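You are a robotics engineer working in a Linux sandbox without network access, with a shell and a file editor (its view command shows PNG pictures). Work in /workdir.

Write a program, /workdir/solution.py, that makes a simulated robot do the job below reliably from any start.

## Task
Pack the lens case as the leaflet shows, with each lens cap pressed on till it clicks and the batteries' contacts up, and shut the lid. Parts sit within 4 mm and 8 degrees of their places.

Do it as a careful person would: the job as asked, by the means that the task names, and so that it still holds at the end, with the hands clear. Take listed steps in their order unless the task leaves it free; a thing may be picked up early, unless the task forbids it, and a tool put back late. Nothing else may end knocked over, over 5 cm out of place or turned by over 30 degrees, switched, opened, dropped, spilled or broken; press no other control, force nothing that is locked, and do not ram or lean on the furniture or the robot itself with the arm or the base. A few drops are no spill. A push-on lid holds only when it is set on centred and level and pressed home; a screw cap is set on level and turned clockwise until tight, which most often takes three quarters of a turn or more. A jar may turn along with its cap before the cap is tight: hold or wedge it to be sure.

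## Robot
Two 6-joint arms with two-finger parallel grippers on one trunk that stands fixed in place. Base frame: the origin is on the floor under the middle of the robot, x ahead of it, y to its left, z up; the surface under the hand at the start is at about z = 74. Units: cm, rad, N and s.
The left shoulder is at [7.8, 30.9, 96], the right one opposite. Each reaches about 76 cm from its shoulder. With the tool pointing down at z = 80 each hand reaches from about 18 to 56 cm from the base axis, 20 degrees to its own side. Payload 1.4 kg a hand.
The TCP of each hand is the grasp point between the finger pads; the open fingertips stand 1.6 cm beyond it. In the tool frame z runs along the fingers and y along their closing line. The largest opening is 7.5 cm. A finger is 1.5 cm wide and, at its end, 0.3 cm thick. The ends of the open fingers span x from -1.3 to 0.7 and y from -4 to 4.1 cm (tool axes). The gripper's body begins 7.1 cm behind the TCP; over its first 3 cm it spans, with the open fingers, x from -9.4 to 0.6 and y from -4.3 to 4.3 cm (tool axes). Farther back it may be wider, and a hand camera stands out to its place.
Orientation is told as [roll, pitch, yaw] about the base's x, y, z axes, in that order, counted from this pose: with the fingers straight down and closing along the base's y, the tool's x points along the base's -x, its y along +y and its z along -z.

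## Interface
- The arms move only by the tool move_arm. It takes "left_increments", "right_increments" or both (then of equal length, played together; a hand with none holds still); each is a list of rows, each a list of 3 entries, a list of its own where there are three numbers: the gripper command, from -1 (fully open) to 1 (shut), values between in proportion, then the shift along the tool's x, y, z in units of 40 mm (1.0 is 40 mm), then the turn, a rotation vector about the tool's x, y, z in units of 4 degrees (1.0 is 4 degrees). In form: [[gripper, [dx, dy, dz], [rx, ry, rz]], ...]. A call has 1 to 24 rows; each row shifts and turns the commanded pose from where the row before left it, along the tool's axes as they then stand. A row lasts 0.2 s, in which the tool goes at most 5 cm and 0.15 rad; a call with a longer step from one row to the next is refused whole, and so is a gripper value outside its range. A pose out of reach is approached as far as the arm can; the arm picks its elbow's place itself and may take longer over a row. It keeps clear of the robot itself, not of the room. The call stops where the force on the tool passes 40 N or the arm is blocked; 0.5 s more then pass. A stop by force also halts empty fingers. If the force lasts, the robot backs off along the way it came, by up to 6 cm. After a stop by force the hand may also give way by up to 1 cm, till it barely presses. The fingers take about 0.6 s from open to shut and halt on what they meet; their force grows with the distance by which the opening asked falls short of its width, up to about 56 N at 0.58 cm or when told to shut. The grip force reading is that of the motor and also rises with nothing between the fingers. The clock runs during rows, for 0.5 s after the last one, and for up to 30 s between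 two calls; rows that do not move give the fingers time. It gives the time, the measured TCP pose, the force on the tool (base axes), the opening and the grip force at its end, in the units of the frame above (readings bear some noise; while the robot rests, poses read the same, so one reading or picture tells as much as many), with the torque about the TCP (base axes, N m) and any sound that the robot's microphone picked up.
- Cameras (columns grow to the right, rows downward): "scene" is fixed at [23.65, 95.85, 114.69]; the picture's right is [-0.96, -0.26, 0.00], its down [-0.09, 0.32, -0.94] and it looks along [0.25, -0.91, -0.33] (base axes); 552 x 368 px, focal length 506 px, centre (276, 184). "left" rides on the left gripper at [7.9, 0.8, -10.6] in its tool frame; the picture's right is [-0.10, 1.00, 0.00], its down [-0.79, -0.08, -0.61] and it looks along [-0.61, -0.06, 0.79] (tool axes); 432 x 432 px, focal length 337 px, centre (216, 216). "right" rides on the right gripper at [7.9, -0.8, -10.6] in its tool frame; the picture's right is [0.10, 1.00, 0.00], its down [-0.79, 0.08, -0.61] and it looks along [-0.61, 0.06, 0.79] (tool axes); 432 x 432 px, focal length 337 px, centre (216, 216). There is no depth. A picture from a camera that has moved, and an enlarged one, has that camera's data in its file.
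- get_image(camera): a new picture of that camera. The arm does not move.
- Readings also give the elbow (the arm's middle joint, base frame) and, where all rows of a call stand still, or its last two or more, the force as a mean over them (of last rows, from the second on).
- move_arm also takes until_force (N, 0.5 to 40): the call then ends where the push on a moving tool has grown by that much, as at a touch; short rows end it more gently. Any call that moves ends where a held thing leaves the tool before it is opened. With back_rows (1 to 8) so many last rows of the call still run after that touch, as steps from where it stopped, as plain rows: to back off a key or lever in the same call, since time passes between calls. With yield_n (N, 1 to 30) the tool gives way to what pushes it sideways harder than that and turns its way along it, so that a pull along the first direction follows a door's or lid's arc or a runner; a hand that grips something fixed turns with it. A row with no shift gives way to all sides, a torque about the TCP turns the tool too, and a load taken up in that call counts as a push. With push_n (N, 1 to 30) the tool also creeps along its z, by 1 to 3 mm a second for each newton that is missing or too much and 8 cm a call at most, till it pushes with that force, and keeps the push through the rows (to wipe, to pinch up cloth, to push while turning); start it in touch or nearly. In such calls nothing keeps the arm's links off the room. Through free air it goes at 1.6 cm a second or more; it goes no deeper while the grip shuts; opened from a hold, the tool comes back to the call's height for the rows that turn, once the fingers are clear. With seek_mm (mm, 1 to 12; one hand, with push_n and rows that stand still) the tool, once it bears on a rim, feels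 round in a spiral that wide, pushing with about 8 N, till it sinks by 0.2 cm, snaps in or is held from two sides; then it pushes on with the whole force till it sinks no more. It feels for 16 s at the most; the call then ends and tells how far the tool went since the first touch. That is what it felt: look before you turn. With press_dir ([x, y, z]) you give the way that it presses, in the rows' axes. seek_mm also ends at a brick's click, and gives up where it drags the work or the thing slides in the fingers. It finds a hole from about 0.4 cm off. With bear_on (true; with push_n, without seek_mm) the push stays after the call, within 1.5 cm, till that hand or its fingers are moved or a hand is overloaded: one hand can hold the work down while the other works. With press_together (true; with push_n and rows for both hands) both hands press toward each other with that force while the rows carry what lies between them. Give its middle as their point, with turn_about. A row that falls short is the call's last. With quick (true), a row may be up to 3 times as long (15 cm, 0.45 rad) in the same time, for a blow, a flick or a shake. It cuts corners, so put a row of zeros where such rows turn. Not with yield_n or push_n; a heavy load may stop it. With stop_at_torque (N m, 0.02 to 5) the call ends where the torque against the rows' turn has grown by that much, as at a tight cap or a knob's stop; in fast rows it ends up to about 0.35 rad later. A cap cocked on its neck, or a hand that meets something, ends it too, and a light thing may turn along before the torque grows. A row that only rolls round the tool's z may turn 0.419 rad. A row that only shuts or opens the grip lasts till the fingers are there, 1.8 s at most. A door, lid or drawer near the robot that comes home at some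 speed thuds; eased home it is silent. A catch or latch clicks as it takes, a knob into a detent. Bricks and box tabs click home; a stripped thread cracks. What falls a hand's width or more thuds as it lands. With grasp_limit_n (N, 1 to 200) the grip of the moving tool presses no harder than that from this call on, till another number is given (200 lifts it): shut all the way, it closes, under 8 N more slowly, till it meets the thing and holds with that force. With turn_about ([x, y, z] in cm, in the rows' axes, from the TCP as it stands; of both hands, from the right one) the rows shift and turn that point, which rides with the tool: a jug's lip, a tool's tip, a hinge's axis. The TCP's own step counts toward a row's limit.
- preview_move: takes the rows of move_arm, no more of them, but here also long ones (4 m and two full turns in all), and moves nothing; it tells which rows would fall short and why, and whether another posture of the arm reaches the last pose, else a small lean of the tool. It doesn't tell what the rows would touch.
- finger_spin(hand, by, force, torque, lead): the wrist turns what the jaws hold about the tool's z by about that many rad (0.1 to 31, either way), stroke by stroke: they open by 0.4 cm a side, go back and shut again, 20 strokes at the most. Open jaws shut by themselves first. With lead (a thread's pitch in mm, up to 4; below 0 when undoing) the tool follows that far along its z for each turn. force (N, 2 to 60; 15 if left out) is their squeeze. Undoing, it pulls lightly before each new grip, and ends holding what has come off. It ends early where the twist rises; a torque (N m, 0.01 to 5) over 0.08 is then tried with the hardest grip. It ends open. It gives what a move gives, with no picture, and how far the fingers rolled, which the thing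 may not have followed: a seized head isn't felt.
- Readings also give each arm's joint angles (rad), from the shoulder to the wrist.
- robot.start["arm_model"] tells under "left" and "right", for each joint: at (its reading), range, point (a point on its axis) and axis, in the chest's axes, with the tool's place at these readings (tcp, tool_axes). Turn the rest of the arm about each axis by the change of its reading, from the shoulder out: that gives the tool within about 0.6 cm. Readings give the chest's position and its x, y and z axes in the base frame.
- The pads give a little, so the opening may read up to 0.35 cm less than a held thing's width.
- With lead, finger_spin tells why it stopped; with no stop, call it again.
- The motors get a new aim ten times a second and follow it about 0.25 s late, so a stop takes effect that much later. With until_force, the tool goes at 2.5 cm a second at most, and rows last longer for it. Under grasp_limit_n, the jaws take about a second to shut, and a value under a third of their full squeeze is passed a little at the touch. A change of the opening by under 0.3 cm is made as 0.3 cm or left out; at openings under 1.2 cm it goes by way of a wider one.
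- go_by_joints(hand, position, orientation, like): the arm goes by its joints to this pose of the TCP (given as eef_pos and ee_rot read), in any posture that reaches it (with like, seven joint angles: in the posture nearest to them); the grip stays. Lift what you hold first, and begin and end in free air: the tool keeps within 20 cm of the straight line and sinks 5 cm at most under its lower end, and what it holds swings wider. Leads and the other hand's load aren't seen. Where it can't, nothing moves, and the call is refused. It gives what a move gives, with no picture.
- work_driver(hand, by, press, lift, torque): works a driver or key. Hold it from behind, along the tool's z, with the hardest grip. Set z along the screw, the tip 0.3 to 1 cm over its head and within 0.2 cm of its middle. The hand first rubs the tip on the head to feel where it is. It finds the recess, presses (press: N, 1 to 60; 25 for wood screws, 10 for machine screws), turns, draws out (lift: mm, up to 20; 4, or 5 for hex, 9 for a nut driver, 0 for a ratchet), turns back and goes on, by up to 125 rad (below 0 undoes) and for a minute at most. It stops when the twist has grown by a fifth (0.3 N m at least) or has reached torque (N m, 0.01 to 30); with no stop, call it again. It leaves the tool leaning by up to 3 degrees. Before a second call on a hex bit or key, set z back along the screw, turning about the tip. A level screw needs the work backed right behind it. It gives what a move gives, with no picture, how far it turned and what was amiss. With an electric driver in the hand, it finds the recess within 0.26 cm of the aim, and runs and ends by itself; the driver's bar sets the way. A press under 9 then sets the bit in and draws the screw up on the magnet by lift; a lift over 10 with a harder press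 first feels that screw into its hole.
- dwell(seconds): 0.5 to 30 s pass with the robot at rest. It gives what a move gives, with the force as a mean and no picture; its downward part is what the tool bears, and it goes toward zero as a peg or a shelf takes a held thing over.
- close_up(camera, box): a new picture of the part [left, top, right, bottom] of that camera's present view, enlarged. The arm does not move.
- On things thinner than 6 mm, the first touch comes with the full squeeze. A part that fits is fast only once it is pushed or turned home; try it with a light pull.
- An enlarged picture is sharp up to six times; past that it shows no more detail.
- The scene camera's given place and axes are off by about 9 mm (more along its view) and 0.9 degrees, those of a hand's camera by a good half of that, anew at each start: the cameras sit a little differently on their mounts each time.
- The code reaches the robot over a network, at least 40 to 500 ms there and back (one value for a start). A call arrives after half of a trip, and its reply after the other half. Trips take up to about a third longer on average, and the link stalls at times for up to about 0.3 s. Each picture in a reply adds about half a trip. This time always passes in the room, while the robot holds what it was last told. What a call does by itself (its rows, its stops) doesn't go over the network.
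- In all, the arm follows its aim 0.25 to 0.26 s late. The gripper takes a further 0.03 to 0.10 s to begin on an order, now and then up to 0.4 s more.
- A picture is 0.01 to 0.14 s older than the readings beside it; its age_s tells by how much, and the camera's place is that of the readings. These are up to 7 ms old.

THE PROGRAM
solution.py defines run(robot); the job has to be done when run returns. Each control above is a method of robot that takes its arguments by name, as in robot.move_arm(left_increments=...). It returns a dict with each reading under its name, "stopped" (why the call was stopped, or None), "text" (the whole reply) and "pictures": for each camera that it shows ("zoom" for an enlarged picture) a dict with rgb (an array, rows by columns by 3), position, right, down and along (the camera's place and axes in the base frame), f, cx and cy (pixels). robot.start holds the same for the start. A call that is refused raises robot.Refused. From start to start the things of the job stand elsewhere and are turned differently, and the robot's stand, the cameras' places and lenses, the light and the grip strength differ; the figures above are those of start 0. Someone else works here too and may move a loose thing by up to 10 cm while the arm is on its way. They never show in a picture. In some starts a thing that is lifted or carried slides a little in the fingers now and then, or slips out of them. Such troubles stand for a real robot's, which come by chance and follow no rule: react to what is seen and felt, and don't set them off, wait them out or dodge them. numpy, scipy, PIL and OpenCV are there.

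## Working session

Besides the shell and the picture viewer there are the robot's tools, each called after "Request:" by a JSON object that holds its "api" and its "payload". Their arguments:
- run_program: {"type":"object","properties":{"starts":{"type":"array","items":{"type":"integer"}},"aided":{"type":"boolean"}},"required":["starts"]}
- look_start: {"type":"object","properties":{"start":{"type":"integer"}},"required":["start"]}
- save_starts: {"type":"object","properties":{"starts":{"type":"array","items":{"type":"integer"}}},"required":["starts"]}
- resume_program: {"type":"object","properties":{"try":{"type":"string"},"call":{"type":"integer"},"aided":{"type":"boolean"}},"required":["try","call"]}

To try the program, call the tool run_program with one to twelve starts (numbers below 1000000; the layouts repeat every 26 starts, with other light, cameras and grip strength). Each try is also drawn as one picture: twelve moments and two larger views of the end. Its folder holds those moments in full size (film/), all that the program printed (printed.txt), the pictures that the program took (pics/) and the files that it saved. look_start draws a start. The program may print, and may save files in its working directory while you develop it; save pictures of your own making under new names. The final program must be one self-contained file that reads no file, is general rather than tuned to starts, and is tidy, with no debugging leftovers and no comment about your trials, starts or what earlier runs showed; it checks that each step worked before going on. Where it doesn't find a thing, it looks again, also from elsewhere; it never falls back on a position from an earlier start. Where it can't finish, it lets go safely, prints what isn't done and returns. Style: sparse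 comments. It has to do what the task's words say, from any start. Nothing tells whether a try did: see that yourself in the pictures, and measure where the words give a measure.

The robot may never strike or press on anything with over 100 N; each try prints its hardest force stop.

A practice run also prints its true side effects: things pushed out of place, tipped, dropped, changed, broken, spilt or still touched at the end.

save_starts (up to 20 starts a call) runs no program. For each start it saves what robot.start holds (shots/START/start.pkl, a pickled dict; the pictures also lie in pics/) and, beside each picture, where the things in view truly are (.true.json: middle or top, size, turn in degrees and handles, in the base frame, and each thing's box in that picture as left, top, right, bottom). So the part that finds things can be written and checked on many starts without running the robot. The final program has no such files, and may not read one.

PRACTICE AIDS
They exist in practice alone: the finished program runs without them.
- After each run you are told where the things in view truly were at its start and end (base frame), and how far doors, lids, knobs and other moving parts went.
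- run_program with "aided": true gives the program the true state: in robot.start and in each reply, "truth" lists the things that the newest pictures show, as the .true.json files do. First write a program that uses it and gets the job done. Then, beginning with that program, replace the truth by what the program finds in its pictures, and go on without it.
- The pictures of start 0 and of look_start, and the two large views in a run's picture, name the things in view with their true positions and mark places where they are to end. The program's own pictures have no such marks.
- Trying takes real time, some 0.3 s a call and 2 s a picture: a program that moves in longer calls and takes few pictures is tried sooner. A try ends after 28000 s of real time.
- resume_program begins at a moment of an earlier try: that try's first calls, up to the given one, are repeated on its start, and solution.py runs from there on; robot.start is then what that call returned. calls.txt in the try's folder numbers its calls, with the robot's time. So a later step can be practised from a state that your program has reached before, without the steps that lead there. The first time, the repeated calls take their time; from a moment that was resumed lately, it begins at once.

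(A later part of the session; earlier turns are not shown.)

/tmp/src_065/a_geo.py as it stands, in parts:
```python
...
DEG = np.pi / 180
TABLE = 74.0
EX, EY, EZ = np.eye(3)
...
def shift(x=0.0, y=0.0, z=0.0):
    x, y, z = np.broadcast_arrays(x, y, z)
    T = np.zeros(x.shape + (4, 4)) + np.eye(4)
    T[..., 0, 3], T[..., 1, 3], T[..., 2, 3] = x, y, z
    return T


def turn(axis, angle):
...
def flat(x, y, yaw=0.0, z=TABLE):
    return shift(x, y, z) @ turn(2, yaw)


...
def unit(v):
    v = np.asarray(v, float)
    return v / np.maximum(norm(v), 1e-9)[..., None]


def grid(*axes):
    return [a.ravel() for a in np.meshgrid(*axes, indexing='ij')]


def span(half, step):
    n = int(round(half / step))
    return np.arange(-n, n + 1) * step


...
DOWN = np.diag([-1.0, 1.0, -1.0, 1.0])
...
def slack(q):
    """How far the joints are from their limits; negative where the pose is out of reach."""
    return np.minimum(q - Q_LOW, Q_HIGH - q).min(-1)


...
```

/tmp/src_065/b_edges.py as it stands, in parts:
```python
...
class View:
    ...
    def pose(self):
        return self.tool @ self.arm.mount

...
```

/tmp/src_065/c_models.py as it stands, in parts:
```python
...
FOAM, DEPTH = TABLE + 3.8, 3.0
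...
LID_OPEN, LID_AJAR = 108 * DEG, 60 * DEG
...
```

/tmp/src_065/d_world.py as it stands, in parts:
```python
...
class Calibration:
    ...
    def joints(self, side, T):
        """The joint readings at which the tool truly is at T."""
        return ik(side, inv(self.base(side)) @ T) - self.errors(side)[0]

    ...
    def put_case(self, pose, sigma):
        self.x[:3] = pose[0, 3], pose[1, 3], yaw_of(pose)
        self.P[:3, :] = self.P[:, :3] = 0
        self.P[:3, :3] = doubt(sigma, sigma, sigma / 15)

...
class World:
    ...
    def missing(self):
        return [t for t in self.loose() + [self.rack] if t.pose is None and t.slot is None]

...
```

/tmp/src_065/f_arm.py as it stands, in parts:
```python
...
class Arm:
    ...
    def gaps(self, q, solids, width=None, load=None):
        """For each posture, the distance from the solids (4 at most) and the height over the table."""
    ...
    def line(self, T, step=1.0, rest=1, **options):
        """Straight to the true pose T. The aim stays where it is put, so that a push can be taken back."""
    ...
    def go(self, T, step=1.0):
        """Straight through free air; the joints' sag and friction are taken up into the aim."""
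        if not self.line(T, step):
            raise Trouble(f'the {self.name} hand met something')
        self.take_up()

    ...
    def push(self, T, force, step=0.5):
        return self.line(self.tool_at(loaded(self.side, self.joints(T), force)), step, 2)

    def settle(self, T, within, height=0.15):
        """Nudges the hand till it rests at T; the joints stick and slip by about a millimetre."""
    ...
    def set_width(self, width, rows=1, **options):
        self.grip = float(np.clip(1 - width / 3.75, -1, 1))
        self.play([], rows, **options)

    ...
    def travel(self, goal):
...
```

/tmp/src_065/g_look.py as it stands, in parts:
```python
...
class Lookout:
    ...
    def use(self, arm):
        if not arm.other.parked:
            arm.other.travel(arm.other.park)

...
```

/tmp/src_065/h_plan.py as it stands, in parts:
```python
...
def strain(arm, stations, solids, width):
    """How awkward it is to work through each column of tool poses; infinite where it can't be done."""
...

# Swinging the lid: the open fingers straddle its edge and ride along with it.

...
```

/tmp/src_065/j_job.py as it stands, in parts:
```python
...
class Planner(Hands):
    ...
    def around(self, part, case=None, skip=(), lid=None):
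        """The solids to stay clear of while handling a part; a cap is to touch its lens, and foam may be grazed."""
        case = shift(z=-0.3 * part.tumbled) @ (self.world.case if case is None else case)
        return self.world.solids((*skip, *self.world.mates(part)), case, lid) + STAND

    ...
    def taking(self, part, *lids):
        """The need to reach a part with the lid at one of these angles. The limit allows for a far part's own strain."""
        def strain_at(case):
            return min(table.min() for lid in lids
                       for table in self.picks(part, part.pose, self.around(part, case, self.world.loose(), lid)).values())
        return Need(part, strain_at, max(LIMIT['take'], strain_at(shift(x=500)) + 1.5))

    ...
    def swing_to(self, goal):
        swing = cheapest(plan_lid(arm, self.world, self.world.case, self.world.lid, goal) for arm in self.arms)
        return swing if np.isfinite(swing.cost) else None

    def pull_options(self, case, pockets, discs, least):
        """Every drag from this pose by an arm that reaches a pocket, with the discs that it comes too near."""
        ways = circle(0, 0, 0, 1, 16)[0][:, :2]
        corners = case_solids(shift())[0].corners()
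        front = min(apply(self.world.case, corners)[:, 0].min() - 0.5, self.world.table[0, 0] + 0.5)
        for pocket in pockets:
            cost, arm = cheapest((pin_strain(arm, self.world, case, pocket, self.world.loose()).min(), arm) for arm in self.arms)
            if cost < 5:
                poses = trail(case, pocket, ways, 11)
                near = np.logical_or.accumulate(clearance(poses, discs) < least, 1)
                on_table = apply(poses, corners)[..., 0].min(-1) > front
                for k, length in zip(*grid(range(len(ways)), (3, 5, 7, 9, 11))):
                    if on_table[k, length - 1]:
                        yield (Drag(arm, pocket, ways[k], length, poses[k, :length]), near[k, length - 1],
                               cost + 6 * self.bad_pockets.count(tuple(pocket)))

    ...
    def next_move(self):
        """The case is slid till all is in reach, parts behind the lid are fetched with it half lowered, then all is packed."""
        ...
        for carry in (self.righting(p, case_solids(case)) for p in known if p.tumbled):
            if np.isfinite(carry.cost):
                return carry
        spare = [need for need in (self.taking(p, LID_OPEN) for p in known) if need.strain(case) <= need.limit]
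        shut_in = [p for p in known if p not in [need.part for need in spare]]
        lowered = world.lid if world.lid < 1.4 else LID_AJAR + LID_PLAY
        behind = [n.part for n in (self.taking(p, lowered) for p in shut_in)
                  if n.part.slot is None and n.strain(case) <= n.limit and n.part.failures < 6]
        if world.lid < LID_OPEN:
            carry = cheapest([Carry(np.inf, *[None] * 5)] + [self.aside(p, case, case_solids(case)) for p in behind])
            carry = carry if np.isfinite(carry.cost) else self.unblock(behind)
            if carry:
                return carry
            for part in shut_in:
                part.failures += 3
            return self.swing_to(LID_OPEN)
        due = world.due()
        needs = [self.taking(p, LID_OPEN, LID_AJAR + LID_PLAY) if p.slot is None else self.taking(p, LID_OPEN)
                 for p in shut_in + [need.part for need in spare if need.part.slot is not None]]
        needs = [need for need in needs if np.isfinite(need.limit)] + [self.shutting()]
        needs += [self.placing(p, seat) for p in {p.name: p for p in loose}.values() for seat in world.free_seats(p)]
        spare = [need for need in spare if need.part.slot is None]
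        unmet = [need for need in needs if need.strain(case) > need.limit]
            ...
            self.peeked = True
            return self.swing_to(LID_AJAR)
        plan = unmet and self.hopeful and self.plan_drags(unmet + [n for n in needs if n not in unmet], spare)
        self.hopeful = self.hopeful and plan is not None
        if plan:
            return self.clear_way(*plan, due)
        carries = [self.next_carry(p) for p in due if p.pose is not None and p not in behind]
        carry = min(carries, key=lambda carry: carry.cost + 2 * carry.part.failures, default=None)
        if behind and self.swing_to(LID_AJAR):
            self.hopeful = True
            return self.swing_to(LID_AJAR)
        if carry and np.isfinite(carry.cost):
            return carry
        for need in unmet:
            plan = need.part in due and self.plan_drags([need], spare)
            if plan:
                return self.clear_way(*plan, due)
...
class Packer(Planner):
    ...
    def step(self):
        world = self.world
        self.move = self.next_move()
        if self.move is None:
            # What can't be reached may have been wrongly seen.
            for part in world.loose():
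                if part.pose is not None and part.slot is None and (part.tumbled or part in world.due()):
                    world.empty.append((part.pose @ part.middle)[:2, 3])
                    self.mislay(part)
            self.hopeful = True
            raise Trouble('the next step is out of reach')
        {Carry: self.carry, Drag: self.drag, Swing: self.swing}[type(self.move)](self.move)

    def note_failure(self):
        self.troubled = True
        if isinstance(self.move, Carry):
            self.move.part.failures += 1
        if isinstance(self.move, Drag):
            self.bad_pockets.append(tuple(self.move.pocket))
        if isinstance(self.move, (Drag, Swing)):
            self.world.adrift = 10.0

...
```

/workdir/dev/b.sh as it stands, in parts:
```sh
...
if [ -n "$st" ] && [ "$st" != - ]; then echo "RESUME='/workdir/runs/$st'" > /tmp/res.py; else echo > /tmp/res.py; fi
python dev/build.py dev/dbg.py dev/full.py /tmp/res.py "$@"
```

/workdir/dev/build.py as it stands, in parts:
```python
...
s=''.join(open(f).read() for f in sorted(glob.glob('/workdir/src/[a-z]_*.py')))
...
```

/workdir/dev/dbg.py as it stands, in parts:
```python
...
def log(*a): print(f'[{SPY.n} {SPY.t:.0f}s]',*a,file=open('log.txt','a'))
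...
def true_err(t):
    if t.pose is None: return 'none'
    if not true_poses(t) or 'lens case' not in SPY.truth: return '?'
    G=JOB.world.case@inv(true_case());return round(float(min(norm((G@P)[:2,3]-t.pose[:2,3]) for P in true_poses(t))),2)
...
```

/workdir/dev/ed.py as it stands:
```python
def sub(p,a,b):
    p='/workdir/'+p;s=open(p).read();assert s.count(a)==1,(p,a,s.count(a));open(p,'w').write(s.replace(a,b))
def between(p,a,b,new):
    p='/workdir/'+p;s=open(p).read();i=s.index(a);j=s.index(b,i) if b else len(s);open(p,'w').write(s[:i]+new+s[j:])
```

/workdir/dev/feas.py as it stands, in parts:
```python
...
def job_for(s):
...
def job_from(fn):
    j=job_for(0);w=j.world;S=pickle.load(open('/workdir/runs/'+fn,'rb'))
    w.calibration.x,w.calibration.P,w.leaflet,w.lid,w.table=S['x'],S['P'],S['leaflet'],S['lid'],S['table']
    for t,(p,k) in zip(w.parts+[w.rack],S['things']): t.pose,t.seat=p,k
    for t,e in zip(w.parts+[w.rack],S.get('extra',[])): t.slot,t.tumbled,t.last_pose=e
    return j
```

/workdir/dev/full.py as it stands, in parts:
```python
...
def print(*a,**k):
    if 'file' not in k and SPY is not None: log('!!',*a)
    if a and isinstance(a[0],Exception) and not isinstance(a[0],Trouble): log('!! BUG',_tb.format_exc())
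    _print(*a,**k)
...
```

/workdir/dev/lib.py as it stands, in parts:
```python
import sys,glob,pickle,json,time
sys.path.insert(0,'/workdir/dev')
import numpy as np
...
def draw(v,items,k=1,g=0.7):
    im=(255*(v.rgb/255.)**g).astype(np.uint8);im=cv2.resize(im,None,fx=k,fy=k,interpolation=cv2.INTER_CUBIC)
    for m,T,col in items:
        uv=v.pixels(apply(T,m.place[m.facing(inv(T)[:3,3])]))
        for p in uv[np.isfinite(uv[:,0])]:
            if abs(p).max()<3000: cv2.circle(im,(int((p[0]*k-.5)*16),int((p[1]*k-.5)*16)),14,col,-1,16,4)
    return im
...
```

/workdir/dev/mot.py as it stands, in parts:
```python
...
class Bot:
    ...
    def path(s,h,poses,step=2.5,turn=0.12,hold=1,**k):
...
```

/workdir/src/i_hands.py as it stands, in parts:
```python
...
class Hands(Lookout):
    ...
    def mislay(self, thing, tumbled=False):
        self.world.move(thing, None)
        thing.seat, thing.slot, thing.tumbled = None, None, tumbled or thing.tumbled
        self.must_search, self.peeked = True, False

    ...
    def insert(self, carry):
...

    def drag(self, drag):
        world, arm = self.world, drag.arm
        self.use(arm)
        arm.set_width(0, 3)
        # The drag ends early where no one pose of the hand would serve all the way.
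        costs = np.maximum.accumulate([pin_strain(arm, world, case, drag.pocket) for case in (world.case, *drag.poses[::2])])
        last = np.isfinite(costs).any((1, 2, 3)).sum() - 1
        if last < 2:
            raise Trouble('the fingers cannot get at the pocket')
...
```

View /workdir/view/a.png

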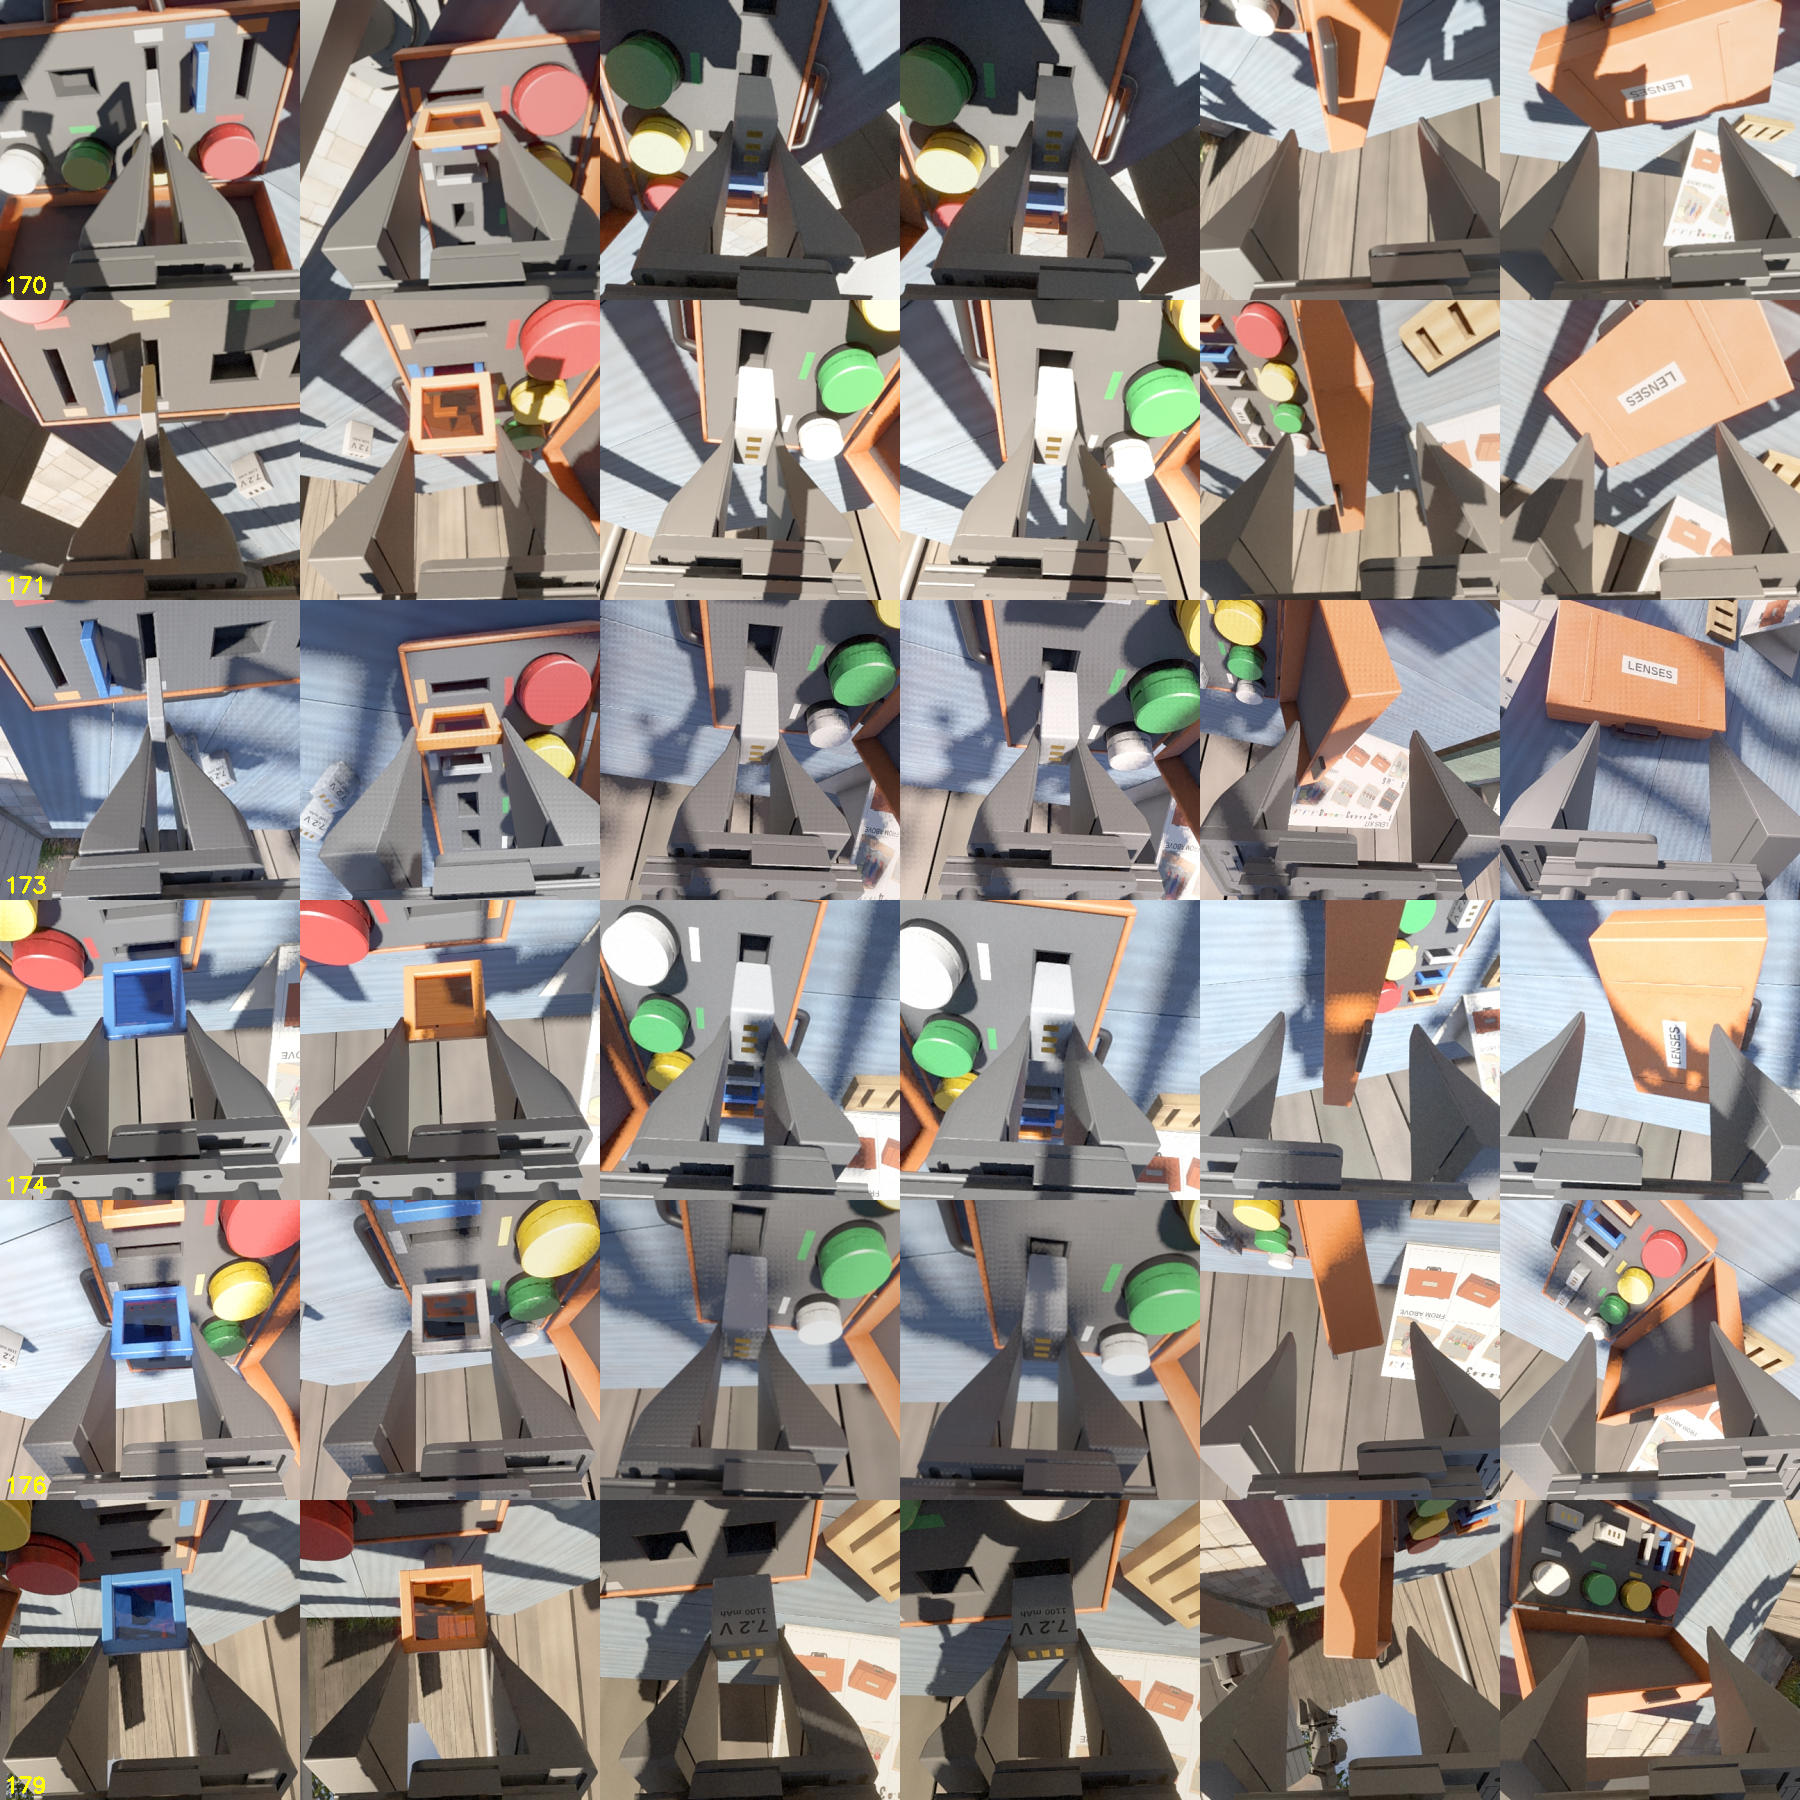

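```bash
cd /workdir; rm -rf /tmp/src_067; cp -r src /tmp/src_067; cd dev; python - <<'EOF'
from ed import *
sub('src/h_plan.py','''# Swinging the lid:''','''# Fetching a cap that lies too far off to be gripped: the shut fingertips bear on its top and draw it nearer.

Draw = namedtuple('Draw', 'cost arm part touch pull')


def plan_draw(arm, part, solids):
    x, y = part.pose[:2, 3] - [6, 30 * arm.side]
    tilt, roll = grid(np.radians([50, 55, 60]), span(1.6, 0.2))
    touch = flat(*part.pose[:2, 3], np.arctan2(y, x), TABLE + part.size[2]) @ turn(1, -tilt) @ DOWN @ turn(2, roll) @ shift(z=-1.6)
    pull = -7 * unit(np.array([x, y, 0]))
    stations = [shift(*k * pull + up * EZ) @ touch for k, up in ((0, 0), (0, 1.5), (0.5, 0), (1, 0), (1, 6))]
    cost = strain(arm, stations, solids, 0 * tilt)
    return Draw(cost.min(), arm, part, touch[cost.argmin()], pull)


# Swinging the lid:''')
sub('src/i_hands.py','''    def drag(self, drag):''','''    def draw(self, draw):
        _, arm, part, touch, pull = draw
        self.use(arm)
        arm.set_width(0, 3)
        arm.travel(arm.joints(shift(*pull + 6 * EZ) @ touch))
        arm.go(shift(z=1.5) @ touch, 0.7)
        arm.settle(shift(z=1.5) @ touch, 0.3, 0.4)
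        arm.line(touch, 0.3)
        for end in (touch, shift(*pull) @ touch):
            arm.push(end, -4 * EZ, 0.35)
        arm.line(shift(z=0.5) @ arm.tool, 0.6)
        part.failures += 1
        self.mislay(part)
        arm.go(shift(z=5.5) @ arm.tool, 0.7)

    def drag(self, drag):''')
sub('src/j_job.py','''    def pull_options(self''','''    def drawing(self, parts, lid):
        draws = [plan_draw(arm, part, self.around(part, lid=lid)) for part in parts for arm in self.arms]
        return min((draw for draw in draws if np.isfinite(draw.cost)), key=lambda draw: draw.cost, default=None)

    def pull_options(self''')
sub('src/j_job.py','''        if world.lid < LID_OPEN:
''','''        far = [n.part for n in spare if np.isinf(n.limit) and n.part.kind == 'cap' and not n.part.tumbled and n.part.failures < 6]
        if self.drawing(far, world.lid):
            return self.drawing(far, world.lid)
        if world.lid < LID_OPEN:
''')
sub('src/j_job.py','''            for part in shut_in:
''','''            for part in shut_in + far:
''')
sub('src/j_job.py','''        if behind and self.swing_to(LID_AJAR):''','''        if (behind or self.drawing(far, lowered)) and self.swing_to(LID_AJAR):''')
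sub('src/j_job.py','''{Carry: self.carry, Drag''','''{Carry: self.carry, Draw: self.draw, Drag''')
sub('src/j_job.py','''        if isinstance(self.move, Carry):''','''        if isinstance(self.move, (Carry, Draw)):''')
EOF
cat full.py; grep -n "def _nm" -A14 dbg.py full.py | cut -c1-260; sed -n 60,76p dbg.py | cut -c1-330
cat > /tmp/dr.py <<'EOF'
import sys; sys.path.insert(0,'/workdir/dev')
from feas import *
j=job_from('059_start99/state73.pkl') if 0 else job_for(21);w=j.world
w.calibration.put_case(flat(42.5,1.9,-89*DEG,FOAM)@shift(y=1.3),.1)
cap=w.part('cap','white');cap.pose=flat(74.7,-7.1,0)
for lid in (63*DEG,LID_OPEN):
    w.lid=lid;t=time.time();m=j.next_move();print(type(m).__name__,m.cost,time.time()-t)
    if isinstance(m,Draw): print(m.touch,m.pull,m.arm.joints(m.touch))
EOF
python /tmp/dr.py
```

```text
def _tilt(T): return round(np.degrees(np.arccos(np.clip(-T[2,2],-1,1))))
def _nm(s,m):
    if m is None: return
    if isinstance(m,Drag): log('MOVE drag',m.arm.name,m.pocket,m.way,m.length,'from',s.world.case[:2,3],round(yaw_of(s.world.case)/DEG),'to',m.poses[-1][:2,3],round(yaw_of(m.poses[-1])/DEG))
    elif isinstance(m,Swing): log('MOVE lid',m.arm.name,round(m.goal/DEG),round(m.cost,1),m.way)
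    else: log('MOVE',m.part.name,m.arm.name,'tilt',_tilt(m.part.pose@m.grip),_tilt(m.pose@m.grip),'lean',round(lean_of(m.part.pose)/DEG),round(lean_of(m.pose)/DEG),'cost',round(m.cost,1),'from',m.part.pose[:2,3],'err',true_err(m.part),'SEAT' if m.seat is not None else f'aside {m.pose[:2,3]}')
_next=Packer.next_move
def _n(s):
    save_state(s);m=_next(s);_nm(s,m);return m
Packer.next_move=_n
def _truth(part,seat):
    if 'lens case' not in SPY.truth or not true_poses(part): return ''
    P=min([inv(true_case()@seat)@P for P in true_poses(part)],key=lambda P:norm(P[:3,3]))
    return f"TRUE {P[:3,3]} yaw {round(wrap(yaw_of(P),np.pi)/DEG) if part.period else 0} tilt {[t['tilt'] for t in SPY.truth[tname(part)]]}"
def _ins(s,r,arm,target,height): log('  IN',r,f'h {height():.2f}',arm.force,_truth(arm.held,s.move.seat))
traced(Hands,'slide_in',_ins);traced(Hands,'press_on',_ins)
traced(Hands,'sight',lambda s,r,arm,seat:log('  sight','elbow %.2f'%(arm.q[2]-BEND),'est',(inv(r)@arm.tool@arm.hold)[:3,3],_truth(arm.held,seat)))
traced(Lookout,'see_lid',lambda s,r,arm:log('  lid',r,round(s.world.lid/DEG,1),[t['now'] for t in SPY.truth.get('lens case lid',[])]))
def _la(s,r,view):
    f=view.last;snap(view,[(f.model,f.pose,f.index)],f'lid s{f.support:.2f} n{f.count}');dump(view,'lid')
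    log('  lid_angle',None if r is None else round(r/DEG,1),f's{f.support:.2f} n{f.count}',_sys._getframe(2).f_code.co_name,'shown',s.shown(view))
traced(World,'lid_angle',_la)
traced(Lookout,'find_case',lambda s,r:log('  case',s.world.case[:2,3],round(yaw_of(s.world.case)/DEG),(true_case()[:2,3],round(yaw_of(true_case())/DEG)) if SPY.truth else ''))
traced(Lookout,'search',lambda s,r,*a,**k:log('  search',r,[(t.name,true_err(t)) for t in s.world.parts+[s.world.rack] if t.seat is None and (true_err(t) in('none',) or true_err(t)!='?' and true_err(t)>0.7)],'leaflet',s.world.leaflet is not None))
def _seat(s,r,view,part,seat):
    snap(view,[(part.close,inv(view.pose)@s.case@seat,[])],f'seat {r}');dump(view,'seat',part=part.name,seat=seat)
    log(f'  seat {r}',_truth(part,seat))
traced(World,'seated',_seat)
def _tt(part):
    G=JOB.world.case@inv(true_case()) if 'lens case' in SPY.truth else shift()
    return [(apply(G,np.array([t['centre']]))[0].round(1).tolist(),t['tilt']) for t in SPY.truth.get(tname(part),[])]
def _pp(part,T): return ((T@part.middle)[:3,3].round(1).tolist(),round(lean_of(T)/DEG))
def _ts(s,r,view,part,within):
    snap(view,[(part.any_side(24),inv(view.pose)@T,[]) for T in r],'fallen '+part.name);dump(view,'fallen',part=part.name,last=part.last_pose,within=within)
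    log('  sightings',part.name,[_pp(part,T) for T in r],'TRUE',_tt(part))
traced(World,'tumbled_sightings',_ts)
_mo=World.make_out
def _m(s,views,part):
    guess=part.pose;r=_mo(s,views,part);log('  totals',[round(match(s.without_others(v,part),part.any_side(24),part.pose[None],0.048)[0],2) for v in views[-1:]])
    for v in views: snap(v,[(part.any_side(24),inv(v.pose)@part.pose,[])],f'fallzoom {r}');dump(v,'fallzoom',part=part.name,guess=guess)
    log('  make_out',r,_pp(part,part.pose),'tumbled',part.tumbled,'TRUE',_tt(part));return r
World.make_out=_m
def _rt(s,r,view,part,within):
    f=getattr(view,'last',None);snap(view,[(part.any_side(48),inv(view.pose)@(r.world if r else part.pose),[])],f'refitT {r.support if r else 0:.2f}');dump(view,'refitT',part=part.name)
    log('  refitT',(round(r.support,2),r.count,_pp(part,r.world)) if r else None,'was',_pp(part,part.pose),'TRUE',_tt(part))
traced(World,'refit_tumbled',_rt)
traced(World,'measure_table',lambda s,r,v:log('  table',s.table.ravel(),'cal',s.calibration.x[3:]*np.tile([57.3]*6+[1,1,1,57.3,57.3,57.3]*2,2)))
_rec=Packer.recover
def _r(s,a):
    if not a.parked: log('RECOVER')
    _rec(s,a)
Packer.recover=_r
_run=run
def run(robot):
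    global SPY,JOB
    SPY=Spy(robot);init=Packer.__init__
    def new(s,r):
        global JOB
        init(s,r);JOB=s
    Packer.__init__=new
    if RESUME:
        j=load_state(Packer,robot,RESUME);Packer.__new__=lambda c,r:j;Packer.__init__=lambda s,r:None;j.survey=lambda:None
    try: _run(SPY)
    except Exception: _tb.print_exc(file=_sys.stdout)
    log('END cpu',round(_time.process_time()))
import sys as _sys
RESUME=None
_print=print
def print(*a,**k):
    if 'file' not in k and SPY is not None: log('!!',*a)
    if a and isinstance(a[0],Exception) and not isinstance(a[0],Trouble): log('!! BUG',_tb.format_exc())
    _print(*a,**k)
_look=Arm.look
def _lk(s,*a):
    n=SPY.n;v=_look(s,*a)
    if SPY.n>n+1: log('  retook',(SPY.n-n-1)//2,'elbow %.2f'%(s.q[2]-BEND))
    return v
Arm.look=_lk
full.py:2:def _nm(s,m):
full.py-3-    if m is None: return
full.py-4-    if isinstance(m,Drag): log('MOVE drag',m.arm.name,m.pocket,m.way,m.length,'from',s.world.case[:2,3],round(yaw_of(s.world.case)/DEG),'to',m.poses[-1][:2,3],round(yaw_of(m.poses[-1])/DEG))
full.py-5-    elif isinstance(m,Swing): log('MOVE lid',m.arm.name,round(m.goal/DEG),round(m.cost,1),m.way)
full.py-6-    else: log('MOVE',m.part.name,m.arm.name,'tilt',_tilt(m.part.pose@m.grip),_tilt(m.pose@m.grip),'lean',round(lean_of(m.part.pose)/DEG),round(lean_of(m.pose)/DEG),'cost',round(m.cost,1),'from',m.part.pose[:2,3],'err',true_err(m.part),'SEAT' if m.sea
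full.py-7-_next=Packer.next_move
full.py-8-def _n(s):
full.py-9-    save_state(s);m=_next(s);_nm(s,m);return m
full.py-10-Packer.next_move=_n
full.py-11-def _truth(part,seat):
full.py-12-    if 'lens case' not in SPY.truth or not true_poses(part): return ''
full.py-13-    P=min([inv(true_case()@seat)@P for P in true_poses(part)],key=lambda P:norm(P[:3,3]))
full.py-14-    return f"TRUE {P[:3,3]} yaw {round(wrap(yaw_of(P),np.pi)/DEG) if part.period else 0} tilt {[t['tilt'] for t in SPY.truth[tname(part)]]}"
full.py-15-def _ins(s,r,arm,target,height): log('  IN',r,f'h {height():.2f}',arm.force,_truth(arm.held,s.move.seat))
full.py-16-traced(Hands,'slide_in',_ins);traced(Hands,'press_on',_ins)
    f=getattr(view,'last',None);tag=f'refit {thing.name} '+(f'm{r.merit:.2f} s{r.support:.2f} moved {r.world[:3,3]-pose[:3,3]}' if r else 'NONE')
    snap(view,[(f.model,f.pose,f.index)] if f else [],tag);log(' ',tag);dump(view,'refit',part=thing.name,pose=pose,within=within)
traced(World,'refit',_refit)
def save_state(j,fn=None):
    w=j.world;_pickle.dump(dict(x=w.calibration.x,P=w.calibration.P,leaflet=w.leaflet,lid=w.lid,table=w.table,things=[(t.pose,t.seat) for t in w.parts+[w.rack]],extra=[(t.slot,t.tumbled,t.last_pose) for t in w.parts+[w.rack]],truth=SPY.truth,n=SPY.n,
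        lens={a.name:a.lens for a in j.arms},grip=[a.grip for a in j.arms],more={k:getattr(j,k,None) for k in('hopeful','peeked')}),open(fn or f'state{SPY.n}.pkl','wb'))
def load_state(cls,robot,fn):
    global SPY,JOB
    S=_pickle.load(open(fn,'rb'));SPY=Spy(robot);SPY.start=dict(robot.start,pictures={h:robot.get_image(camera=h)['pictures'][h] for h in('left','right')});SPY.n=S['n'];SPY.truth=S['truth'];JOB=j=cls(SPY);w=j.world
    w.calibration.x,w.calibration.P,w.leaflet,w.lid,w.case_known=S['x'],S['P'],S['leaflet'],S['lid'],True
    w.table=S.get('table',np.array([[25.,-40],[70,40]]))
    for t,(p,k) in zip(w.parts+[w.rack],S['things']):
        t.pose=p;t.seat=None if k is None or k is False else min(t.seats(),key=lambda a:norm((w.case@a-p)[:2,3])) if k is True else k
    for t,e in zip(w.parts+[w.rack],S.get('extra',[])): t.slot,t.tumbled,t.last_pose=e
    for a,g in zip(j.arms,S['grip']): a.grip=g
    j.__dict__.update(S.get('more',{}))
    return j
Swing 1.0996719121391392 0.38453197479248047
Carry 1.2993195251076202 0.6923291683197021
```

```bash
cd /workdir/dev; cat > /tmp/dr2.py <<'EOF'
import sys; sys.path.insert(0,'/workdir/dev')
from feas import *
j=job_for(21);w=j.world
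w.calibration.put_case(flat(42.5,1.9,-89*DEG,FOAM)@shift(y=1.3),.1)
cap=w.part('cap','white');cap.pose=flat(74.7,-7.1,0);w.lid=63*DEG
print(j.taking(cap,LID_OPEN).limit)
arm=j.arms[0];part=cap
x, y = part.pose[:2, 3] - [6, 30 * arm.side]
tilt, roll = grid(np.radians([50, 55, 60,65]), span(1.6, 0.4))
touch = flat(*part.pose[:2, 3], np.arctan2(y, x), TABLE + part.size[2]) @ turn(1, -tilt) @ DOWN @ turn(2, roll) @ shift(z=-1.6)
pull = -7 * unit(np.array([x, y, 0]))
st = np.array([shift(*k * pull + up * EZ) @ touch for k, up in ((0, 0), (0, 1.5), (0.5, 0), (1, 0), (1, 6))])
q=arm.joints(st);g=arm.gaps(q,j.around(part),0.)
for i in range(len(tilt)): print(round(tilt[i]/DEG),round(roll[i],1),slack(q[:,i]).round(2),g[:,i,0].round(1),g[:,i,1].min().round(1))
EOF
python /tmp/dr2.py
```

```text
inf
50 -1.6 [0.08 0.11 0.41 0.46 0.46] [-5.  -3.8 -5.3 -6.2 -3.2] 1.2
50 -1.2 [-0.22 -0.22  0.39  0.55  0.68] [-5.  -4.3 -4.1 -5.2 -1.6] 1.1
50 -0.8 [-0.22 -0.22  0.37  0.54  0.66] [-4.3 -3.6 -2.8 -3.7 -0.1] 1.0
50 -0.4 [-0.22 -0.22  0.3   0.53  0.65] [-3.3 -2.9 -1.7 -2.5  1.2] 0.9
50 0.0 [-0.22 -0.22  0.27  0.53  0.64] [-2.1 -1.8 -0.9 -1.5 -1.5] 1.0
50 0.4 [-0.22 -0.22  0.3   0.53  0.65] [-0.8 -1.3 -0.9 -3.  -4.2] 0.9
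50 0.8 [-0.22 -0.22  0.37  0.54  0.66] [-0.5 -0.3 -2.  -3.1 -3.2] 1.0
50 1.2 [-0.22 -0.22  0.39  0.55  0.68] [ 1.   1.  -0.9 -3.9 -1.1] 1.1
50 1.6 [0.08 0.11 0.41 0.45 0.45] [ 1.4  1.4  1.  -1.   1.7] 1.2
55 -1.6 [0.25 0.29 0.43 0.46 0.46] [-4.8 -4.1 -5.8 -5.8 -4.5] 1.2
55 -1.2 [0.16 0.19 0.42 0.55 0.7 ] [-4.8 -3.7 -5.1 -5.8 -3. ] 1.0
55 -0.8 [-0.02  0.01  0.42  0.56  0.7 ] [-4.3 -3.8 -4.5 -5.3 -1.5] 0.9
55 -0.4 [-0.22 -0.22  0.41  0.56  0.69] [-3.3 -3.3 -3.3 -4.2 -0.4] 0.2
55 0.0 [-0.22 -0.22  0.41  0.56  0.69] [-2.  -2.1 -1.9 -2.7 -1.5] -0.3
55 0.4 [-0.22 -0.22  0.41  0.56  0.69] [-0.8 -0.8 -0.7 -2.7 -4.1] 0.2
55 0.8 [-0.02  0.01  0.42  0.56  0.7 ] [ 0.3  0.3 -1.1 -3.  -4. ] 0.9
55 1.2 [0.16 0.19 0.42 0.55 0.7 ] [ 1.   1.2 -1.8 -4.2 -2. ] 1.0
55 1.6 [0.25 0.29 0.42 0.45 0.45] [ 1.1  1.3  0.7 -2.   0.7] 1.2
60 -1.6 [0.27 0.31 0.42 0.45 0.45] [-5.7 -5.6 -5.7 -5.5 -5.7] 1.2
60 -1.2 [0.26 0.3  0.43 0.55 0.7 ] [-5.  -4.4 -6.2 -5.7 -4.3] 1.0
60 -0.8 [0.25 0.29 0.44 0.56 0.71] [-3.9 -3.6 -4.8 -5.5 -2.8] 0.5
60 -0.4 [0.21 0.23 0.44 0.57 0.71] [-3.  -2.8 -3.7 -4.3 -2.1] -1.1
60 0.0 [0.19 0.21 0.44 0.57 0.72] [-1.9 -1.7 -2.6 -2.8 -1.5] -1.7
60 0.4 [0.21 0.23 0.44 0.57 0.71] [-0.8 -0.5 -1.4 -2.7 -3.5] -1.1
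60 0.8 [0.25 0.29 0.44 0.56 0.71] [ 0.2  0.4 -0.6 -2.7 -4.3] 0.5
60 1.2 [0.26 0.3  0.43 0.54 0.7 ] [ 0.6  1.  -1.9 -3.4 -2.9] 1.0
60 1.6 [0.27 0.31 0.42 0.44 0.44] [ 0.3  0.6 -0.  -3.  -0.3] 1.2
65 -1.6 [0.26 0.3  0.39 0.45 0.44] [-6.5 -5.8 -5.7 -5.7 -5.4] 0.7
65 -1.2 [0.27 0.31 0.42 0.52 0.69] [-5.4 -5.4 -5.3 -5.6 -5.6] 1.0
65 -0.8 [0.28 0.32 0.43 0.55 0.71] [-4.8 -4.8 -5.5 -5.2 -4.2] -0.7
65 -0.4 [0.28 0.32 0.45 0.56 0.72] [-3.8 -3.7 -4.4 -4.1 -3.1] -2.5
65 0.0 [0.28 0.32 0.45 0.57 0.72] [-2.4 -2.3 -3.  -2.6 -1.9] -3.1
65 0.4 [0.28 0.32 0.45 0.56 0.72] [-1.2 -0.9 -1.5 -2.1 -2.9] -2.5
65 0.8 [0.28 0.32 0.43 0.54 0.71] [-0.5 -0.1 -0.2 -2.7 -3.7] -0.7
65 1.2 [0.27 0.31 0.42 0.52 0.69] [-0.   0.2 -1.  -2.6 -3.6] 1.0
65 1.6 [0.26 0.3  0.39 0.43 0.43] [ 0.2  0.3 -1.  -3.9 -1.2] 0.7
```

```bash
cd /workdir/dev; python - <<'EOF'
from ed import *
between('src/h_plan.py','def plan_draw','# Swinging the lid:','''def plan_draw(arm, part, solids):
    x, y = part.pose[:2, 3] - [6, 30 * arm.side]
    tilt, roll, veer, length = grid(np.radians([50, 55, 60]), span(1.8, 0.3), span(0.8, 0.4), [4, 5.5, 7])
    top = flat(*part.pose[:2, 3], np.arctan2(y, x), TABLE + part.size[2])
    touch = top @ turn(1, -tilt) @ DOWN @ turn(2, roll) @ shift(z=-1.6)
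    pull = -length[:, None] * (top @ turn(2, veer))[:, :3, 0]
    stations = [shift(*(k * pull + up * EZ).T) @ touch for k, up in ((0, 0), (0, 1.5), (0.5, 0), (1, 0), (1, 6))]
    cost = strain(arm, stations, solids, 0 * tilt) - 0.5 * length * np.cos(veer)
    return Draw(cost.min(), arm, part, touch[cost.argmin()], pull[cost.argmin()])


''')
sub('dev/full.py','''    elif isinstance(m,Swing)''','''    elif isinstance(m,Draw): log('MOVE draw',m.arm.name,m.part.pose[:2,3],m.pull,round(m.cost,1),'err',true_err(m.part))
    elif isinstance(m,Swing)''')
EOF
grep -n "def plan_draw" -A14 ../src/h_plan.py; python /tmp/dr.py
cat > drawtest.py <<'EOF'
_init0=Packer.__init__
def _i0(s,r):
    r.start=dict(r.start,pictures={h:r.get_image(camera=h)['pictures'][h] for h in('left','right')})
    _init0(s,r);s.world.lid=63.4*DEG
Packer.__init__=_i0
_sv=Packer.survey
def _s2(s):
    a=s.arms[0];a.go(shift(-3,-1,12)@a.tool);a.go(shift(-6,-10,12)@a.tool,2);a.set_width(7.5,3)
    _sv(s);s.world.part('cap','white').last_pose=flat(67,-10,0);s.must_search=bool(s.world.missing())
Packer.survey=_s2
_nx0=Packer.next_move
class Done(Exception): pass
def _nx(s):
    m=_nx0(s);s.k=getattr(s,'k',0)+1
    if s.k>5 or isinstance(m,Carry) and m.part.kind=='lens': raise Done
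    return m
Packer.next_move=_nx
EOF
cd ..; bash dev/b.sh - dev/drawtest.py; sed -n 3,22p dev/dbg.py | cut -c1-200
```

```text
125:def plan_draw(arm, part, solids):
126-    x, y = part.pose[:2, 3] - [6, 30 * arm.side]
127-    tilt, roll, veer, length = grid(np.radians([50, 55, 60]), span(1.8, 0.3), span(0.8, 0.4), [4, 5.5, 7])
128-    top = flat(*part.pose[:2, 3], np.arctan2(y, x), TABLE + part.size[2])
129-    touch = top @ turn(1, -tilt) @ DOWN @ turn(2, roll) @ shift(z=-1.6)
130-    pull = -length[:, None] * (top @ turn(2, veer))[:, :3, 0]
131-    stations = [shift(*(k * pull + up * EZ).T) @ touch for k, up in ((0, 0), (0, 1.5), (0.5, 0), (1, 0), (1, 6))]
132-    cost = strain(arm, stations, solids, 0 * tilt) - 0.5 * length * np.cos(veer)
133-    return Draw(cost.min(), arm, part, touch[cost.argmin()], pull[cost.argmin()])
134-
135-
136-# Swinging the lid: the open fingers straddle its edge and ride along with it.
137-
138-Swing = namedtuple('Swing', 'cost arm way goal')
139-LID_PLAY = 5 * DEG
Draw 0.6229353631237036 0.28530120849609375
[[-0.169  0.666  0.727 73.537]
 [ 0.97  -0.018  0.242 -7.488]
 [ 0.174  0.746 -0.643 76.428]
 [ 0.     0.     0.     1.   ]] [-5.255 -4.625 -0.   ] [ 0.249  1.483  0.654  0.15  -0.059  1.756]
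Swing 1.1119305869200258 0.981997013092041
2835 lines
np.set_printoptions(precision=2,suppress=True,linewidth=200)
class Spy:
    def __init__(s,r): s.r=r;s.start=r.start;s.Refused=r.Refused;s.n=0;s.t=0;s.truth={};s.last=r.start;s.note(r.start)
    def note(s,x):
        s.now=x.get('truth') or getattr(s,'now',[])
        new={}
        if x.get('truth'): print(_json.dumps([s.n,s.t,[{k:t[k] for k in('name','centre','yaw','tilt','foot_top_z','now') if k in t} for t in x['truth']]]),file=open('truth.jsonl','a'))
        for t in x.get('truth') or []: new.setdefault(t['name'],[]).append(t)
        for n,l in new.items():
            s.truth[n]=l+[o for o in s.truth.get(n,[]) if n=='camera battery' and len(l)<2 and norm(np.subtract(o['centre'],l[0]['centre']))>3][:1]
    def __getattr__(s,name):
        def f(**k):
            x=getattr(s.r,name)(**k);s.n+=1;s.t=x.get('t',s.t);s.note(x)
            if 't' in x: s.last=x
            if name!='get_image' and name!='close_up' and JOB is not None:
                for a in JOB.arms:
                    if a.name+'_increments' in k:
                        c=copy.copy(a);c.read(x);rows=k[a.name+'_increments']
                        print(s.n,round(s.t,1),a.name,len(rows),'at',c.tool[:3,3],'off',fk(a.side,c.q)[:3,3]-a.aim[:3,3],'F',c.force,'w',c.width,{q:v for q,v in k.items() if 'incr' not in q},file=open
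                        odd=[l for l in x['text'].splitlines() if not l.startswith(('t:','left_','right_','chest','left joints allow','right joints allow'))]
```

Request:
{"api": "resume_program", "payload": {"try": "067_start177", "call": 195, "aided": true}}

```text
start 177: the program ran to its end; ended at 690 s after 125 calls; force stops 0; side effects: none; picture: runs/069_start177/film.png
truly, at the start (base frame, cm): lens case middle [46.0, 0.4, 75.9], turned -77.0 degrees; red-ringed lens middle [39.7, 25.0, 76.4], turned -169.0 degrees; yellow-ringed lens middle [27.2, 15.2, 76.6], turned 140.0 degrees; green-ringed lens middle [48.1, 32.1, 76.7], turned -166.0 degrees; white-ringed lens middle [32.0, 29.1, 76.9], turned -151.0 degrees; orange filter middle [57.4, 28.3, 77.1], turned -92.0 degrees; blue filter middle [57.7, 36.7, 77.1], turned -92.0 degrees; grey filter middle [57.6, 32.5, 77.1], turned -92.0 degrees; camera battery middle [32.4, -26.6, 76.6], turned 109.0 degrees; camera battery middle [30.9, -34.9, 76.6], turned 39.0 degrees; red lens cap middle [47.7, -29.3, 74.7], turned -60.0 degrees; yellow lens cap middle [56.7, -35.7, 74.7], turned -118.0 degrees; green lens cap middle [39.0, -26.5, 74.7], turned 36.0 degrees; lens case lid middle [61.5, 3.9, 85.5], turned to 108.0 degrees (shut 0.0, open 108.0); filter rack middle [57.6, 32.5, 75.0], turned -92.0 degrees
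truly, at the end (base frame, cm): lens case middle [42.5, 1.9, 75.9], turned -89.0 degrees; red-ringed lens middle [39.7, 25.0, 76.4], turned -169.0 degrees; yellow-ringed lens middle [27.2, 15.2, 76.6], turned 140.0 degrees; green-ringed lens middle [48.1, 32.1, 76.7], turned -166.0 degrees; white-ringed lens middle [32.0, 29.1, 76.9], turned -151.0 degrees; orange filter middle [57.4, 28.3, 77.1], turned -92.0 degrees; blue filter middle [57.7, 36.7, 77.1], turned -92.0 degrees; grey filter middle [57.6, 32.5, 77.1], turned -92.0 degrees; camera battery middle [32.4, -26.6, 76.6], turned 109.0 degrees; camera battery middle [30.9, -34.9, 76.6], turned 39.0 degrees; red lens cap middle [47.7, -29.3, 74.7], turned -60.0 degrees; yellow lens cap middle [56.7, -35.7, 74.7], turned -118.0 degrees; green lens cap middle [39.0, -26.5, 74.7], turned 36.0 degrees; white lens cap middle [52.1, -20.8, 74.7], turned -32.0 degrees; lens case lid middle [58.4, 2.3, 85.5], turned to 108.0 degrees (shut 0.0, open 108.0); filter rack middle [57.6, 32.5, 75.0], turned -92.0 degrees
truly, parts that move: lens case lid turns from 0 (shut) to 108 (open) degrees: 108 at the start, 63.4 to 108 on the way, 108 at the end
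Traceback (most recent call last):
  File "solution.py", line 2798, in run
    try: _run(SPY)
         ~~~~^^^^^
  File "solution.py", line 2632, in run
    packer.pack()
    ~~~~~~~~~~~^^
  File "solution.py", line 2548, in pack
    self.step()
    ~~~~~~~~~^^
  File "solution.py", line 2571, in step
    self.move = self.next_move()
                ~~~~~~~~~~~~~~^^
  File "solution.py", line 2833, in _nx
    if s.k>5 or isinstance(m,Carry) and m.part.kind=='lens': raise Done
                                                             ^^^^^^^^^^
<run_path>.Done
```

```bash
cd /workdir; cp dev/final_067.py solution.py; d=$(ls -d runs/069*); cut -c1-170 $d/log.txt | tail -40
```

```text
[76 571s]   refit white cap m0.94 s0.98 moved [-0.01 -0.22  0.1 ]
[80 581s]   refit yellow lens m0.68 s0.87 moved [-0.35  0.09 -0.14]
[80 581s]   search True [] leaflet True
[80 581s]   table [ 25.2  -38.89  77.14  38.79] cal [ 0.38  0.89 -0.27 -1.17  3.18  0.76 -0.21  0.22 -0.15  0.45 -0.26  0.   -0.03 -0.35  0.36 -0.26 -0.03 -0.09 -0.58  1.
 -0.21 -0.17  0.14]
[80 581s] MOVE draw right [74.99 -7.83] [-5.3  -4.57 -0.  ] 0.3 err 0.22
[97 630s]   refit white cap m1.00 s1.00 moved [-0.14 -0.41  0.11]
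[97 630s]   search True [] leaflet True
[97 630s]   search True [] leaflet True
[97 630s] MOVE white cap right tilt 48 48 lean 0 0 cost 7.8 from [ 70.31 -11.25] err 0.36 aside [ 51.46 -21.59]
[100 639s]   refit white cap m0.82 s0.94 moved [-0.05  0.28  0.23]
[105 648s]   hold s0.89 n24 w4.18 shift [ 0.06  0.02 -0.12] turn [ 0.13 -0.27 -0.14]
[107 653s]   hold s1.00 n27 w4.18 shift [0.01 0.03 0.  ] turn [ 0.21 -0.04 -0.23]
[114 664s]   refit white cap m0.89 s0.97 moved [-0.18  0.02  0.07]
[114 664s] MOVE lid left 108 1.1 [-13.   -17.6    1.57  -0.6    0.    -0.6    0.58   1.57]
[118 675s]   lid_angle 62.9 s0.59 n51 swing shown 144
[125 690s]   lid_angle 107.5 s1.00 n33 see_lid shown 136
[125 690s]   lid True 108.0 [108.0]
[125 690s] MOVE red lens left tilt 0 0 lean 0 0 cost 1.4 from [40.12 24.62] err 0.06 SEAT
[125 690s] END cpu 43
```

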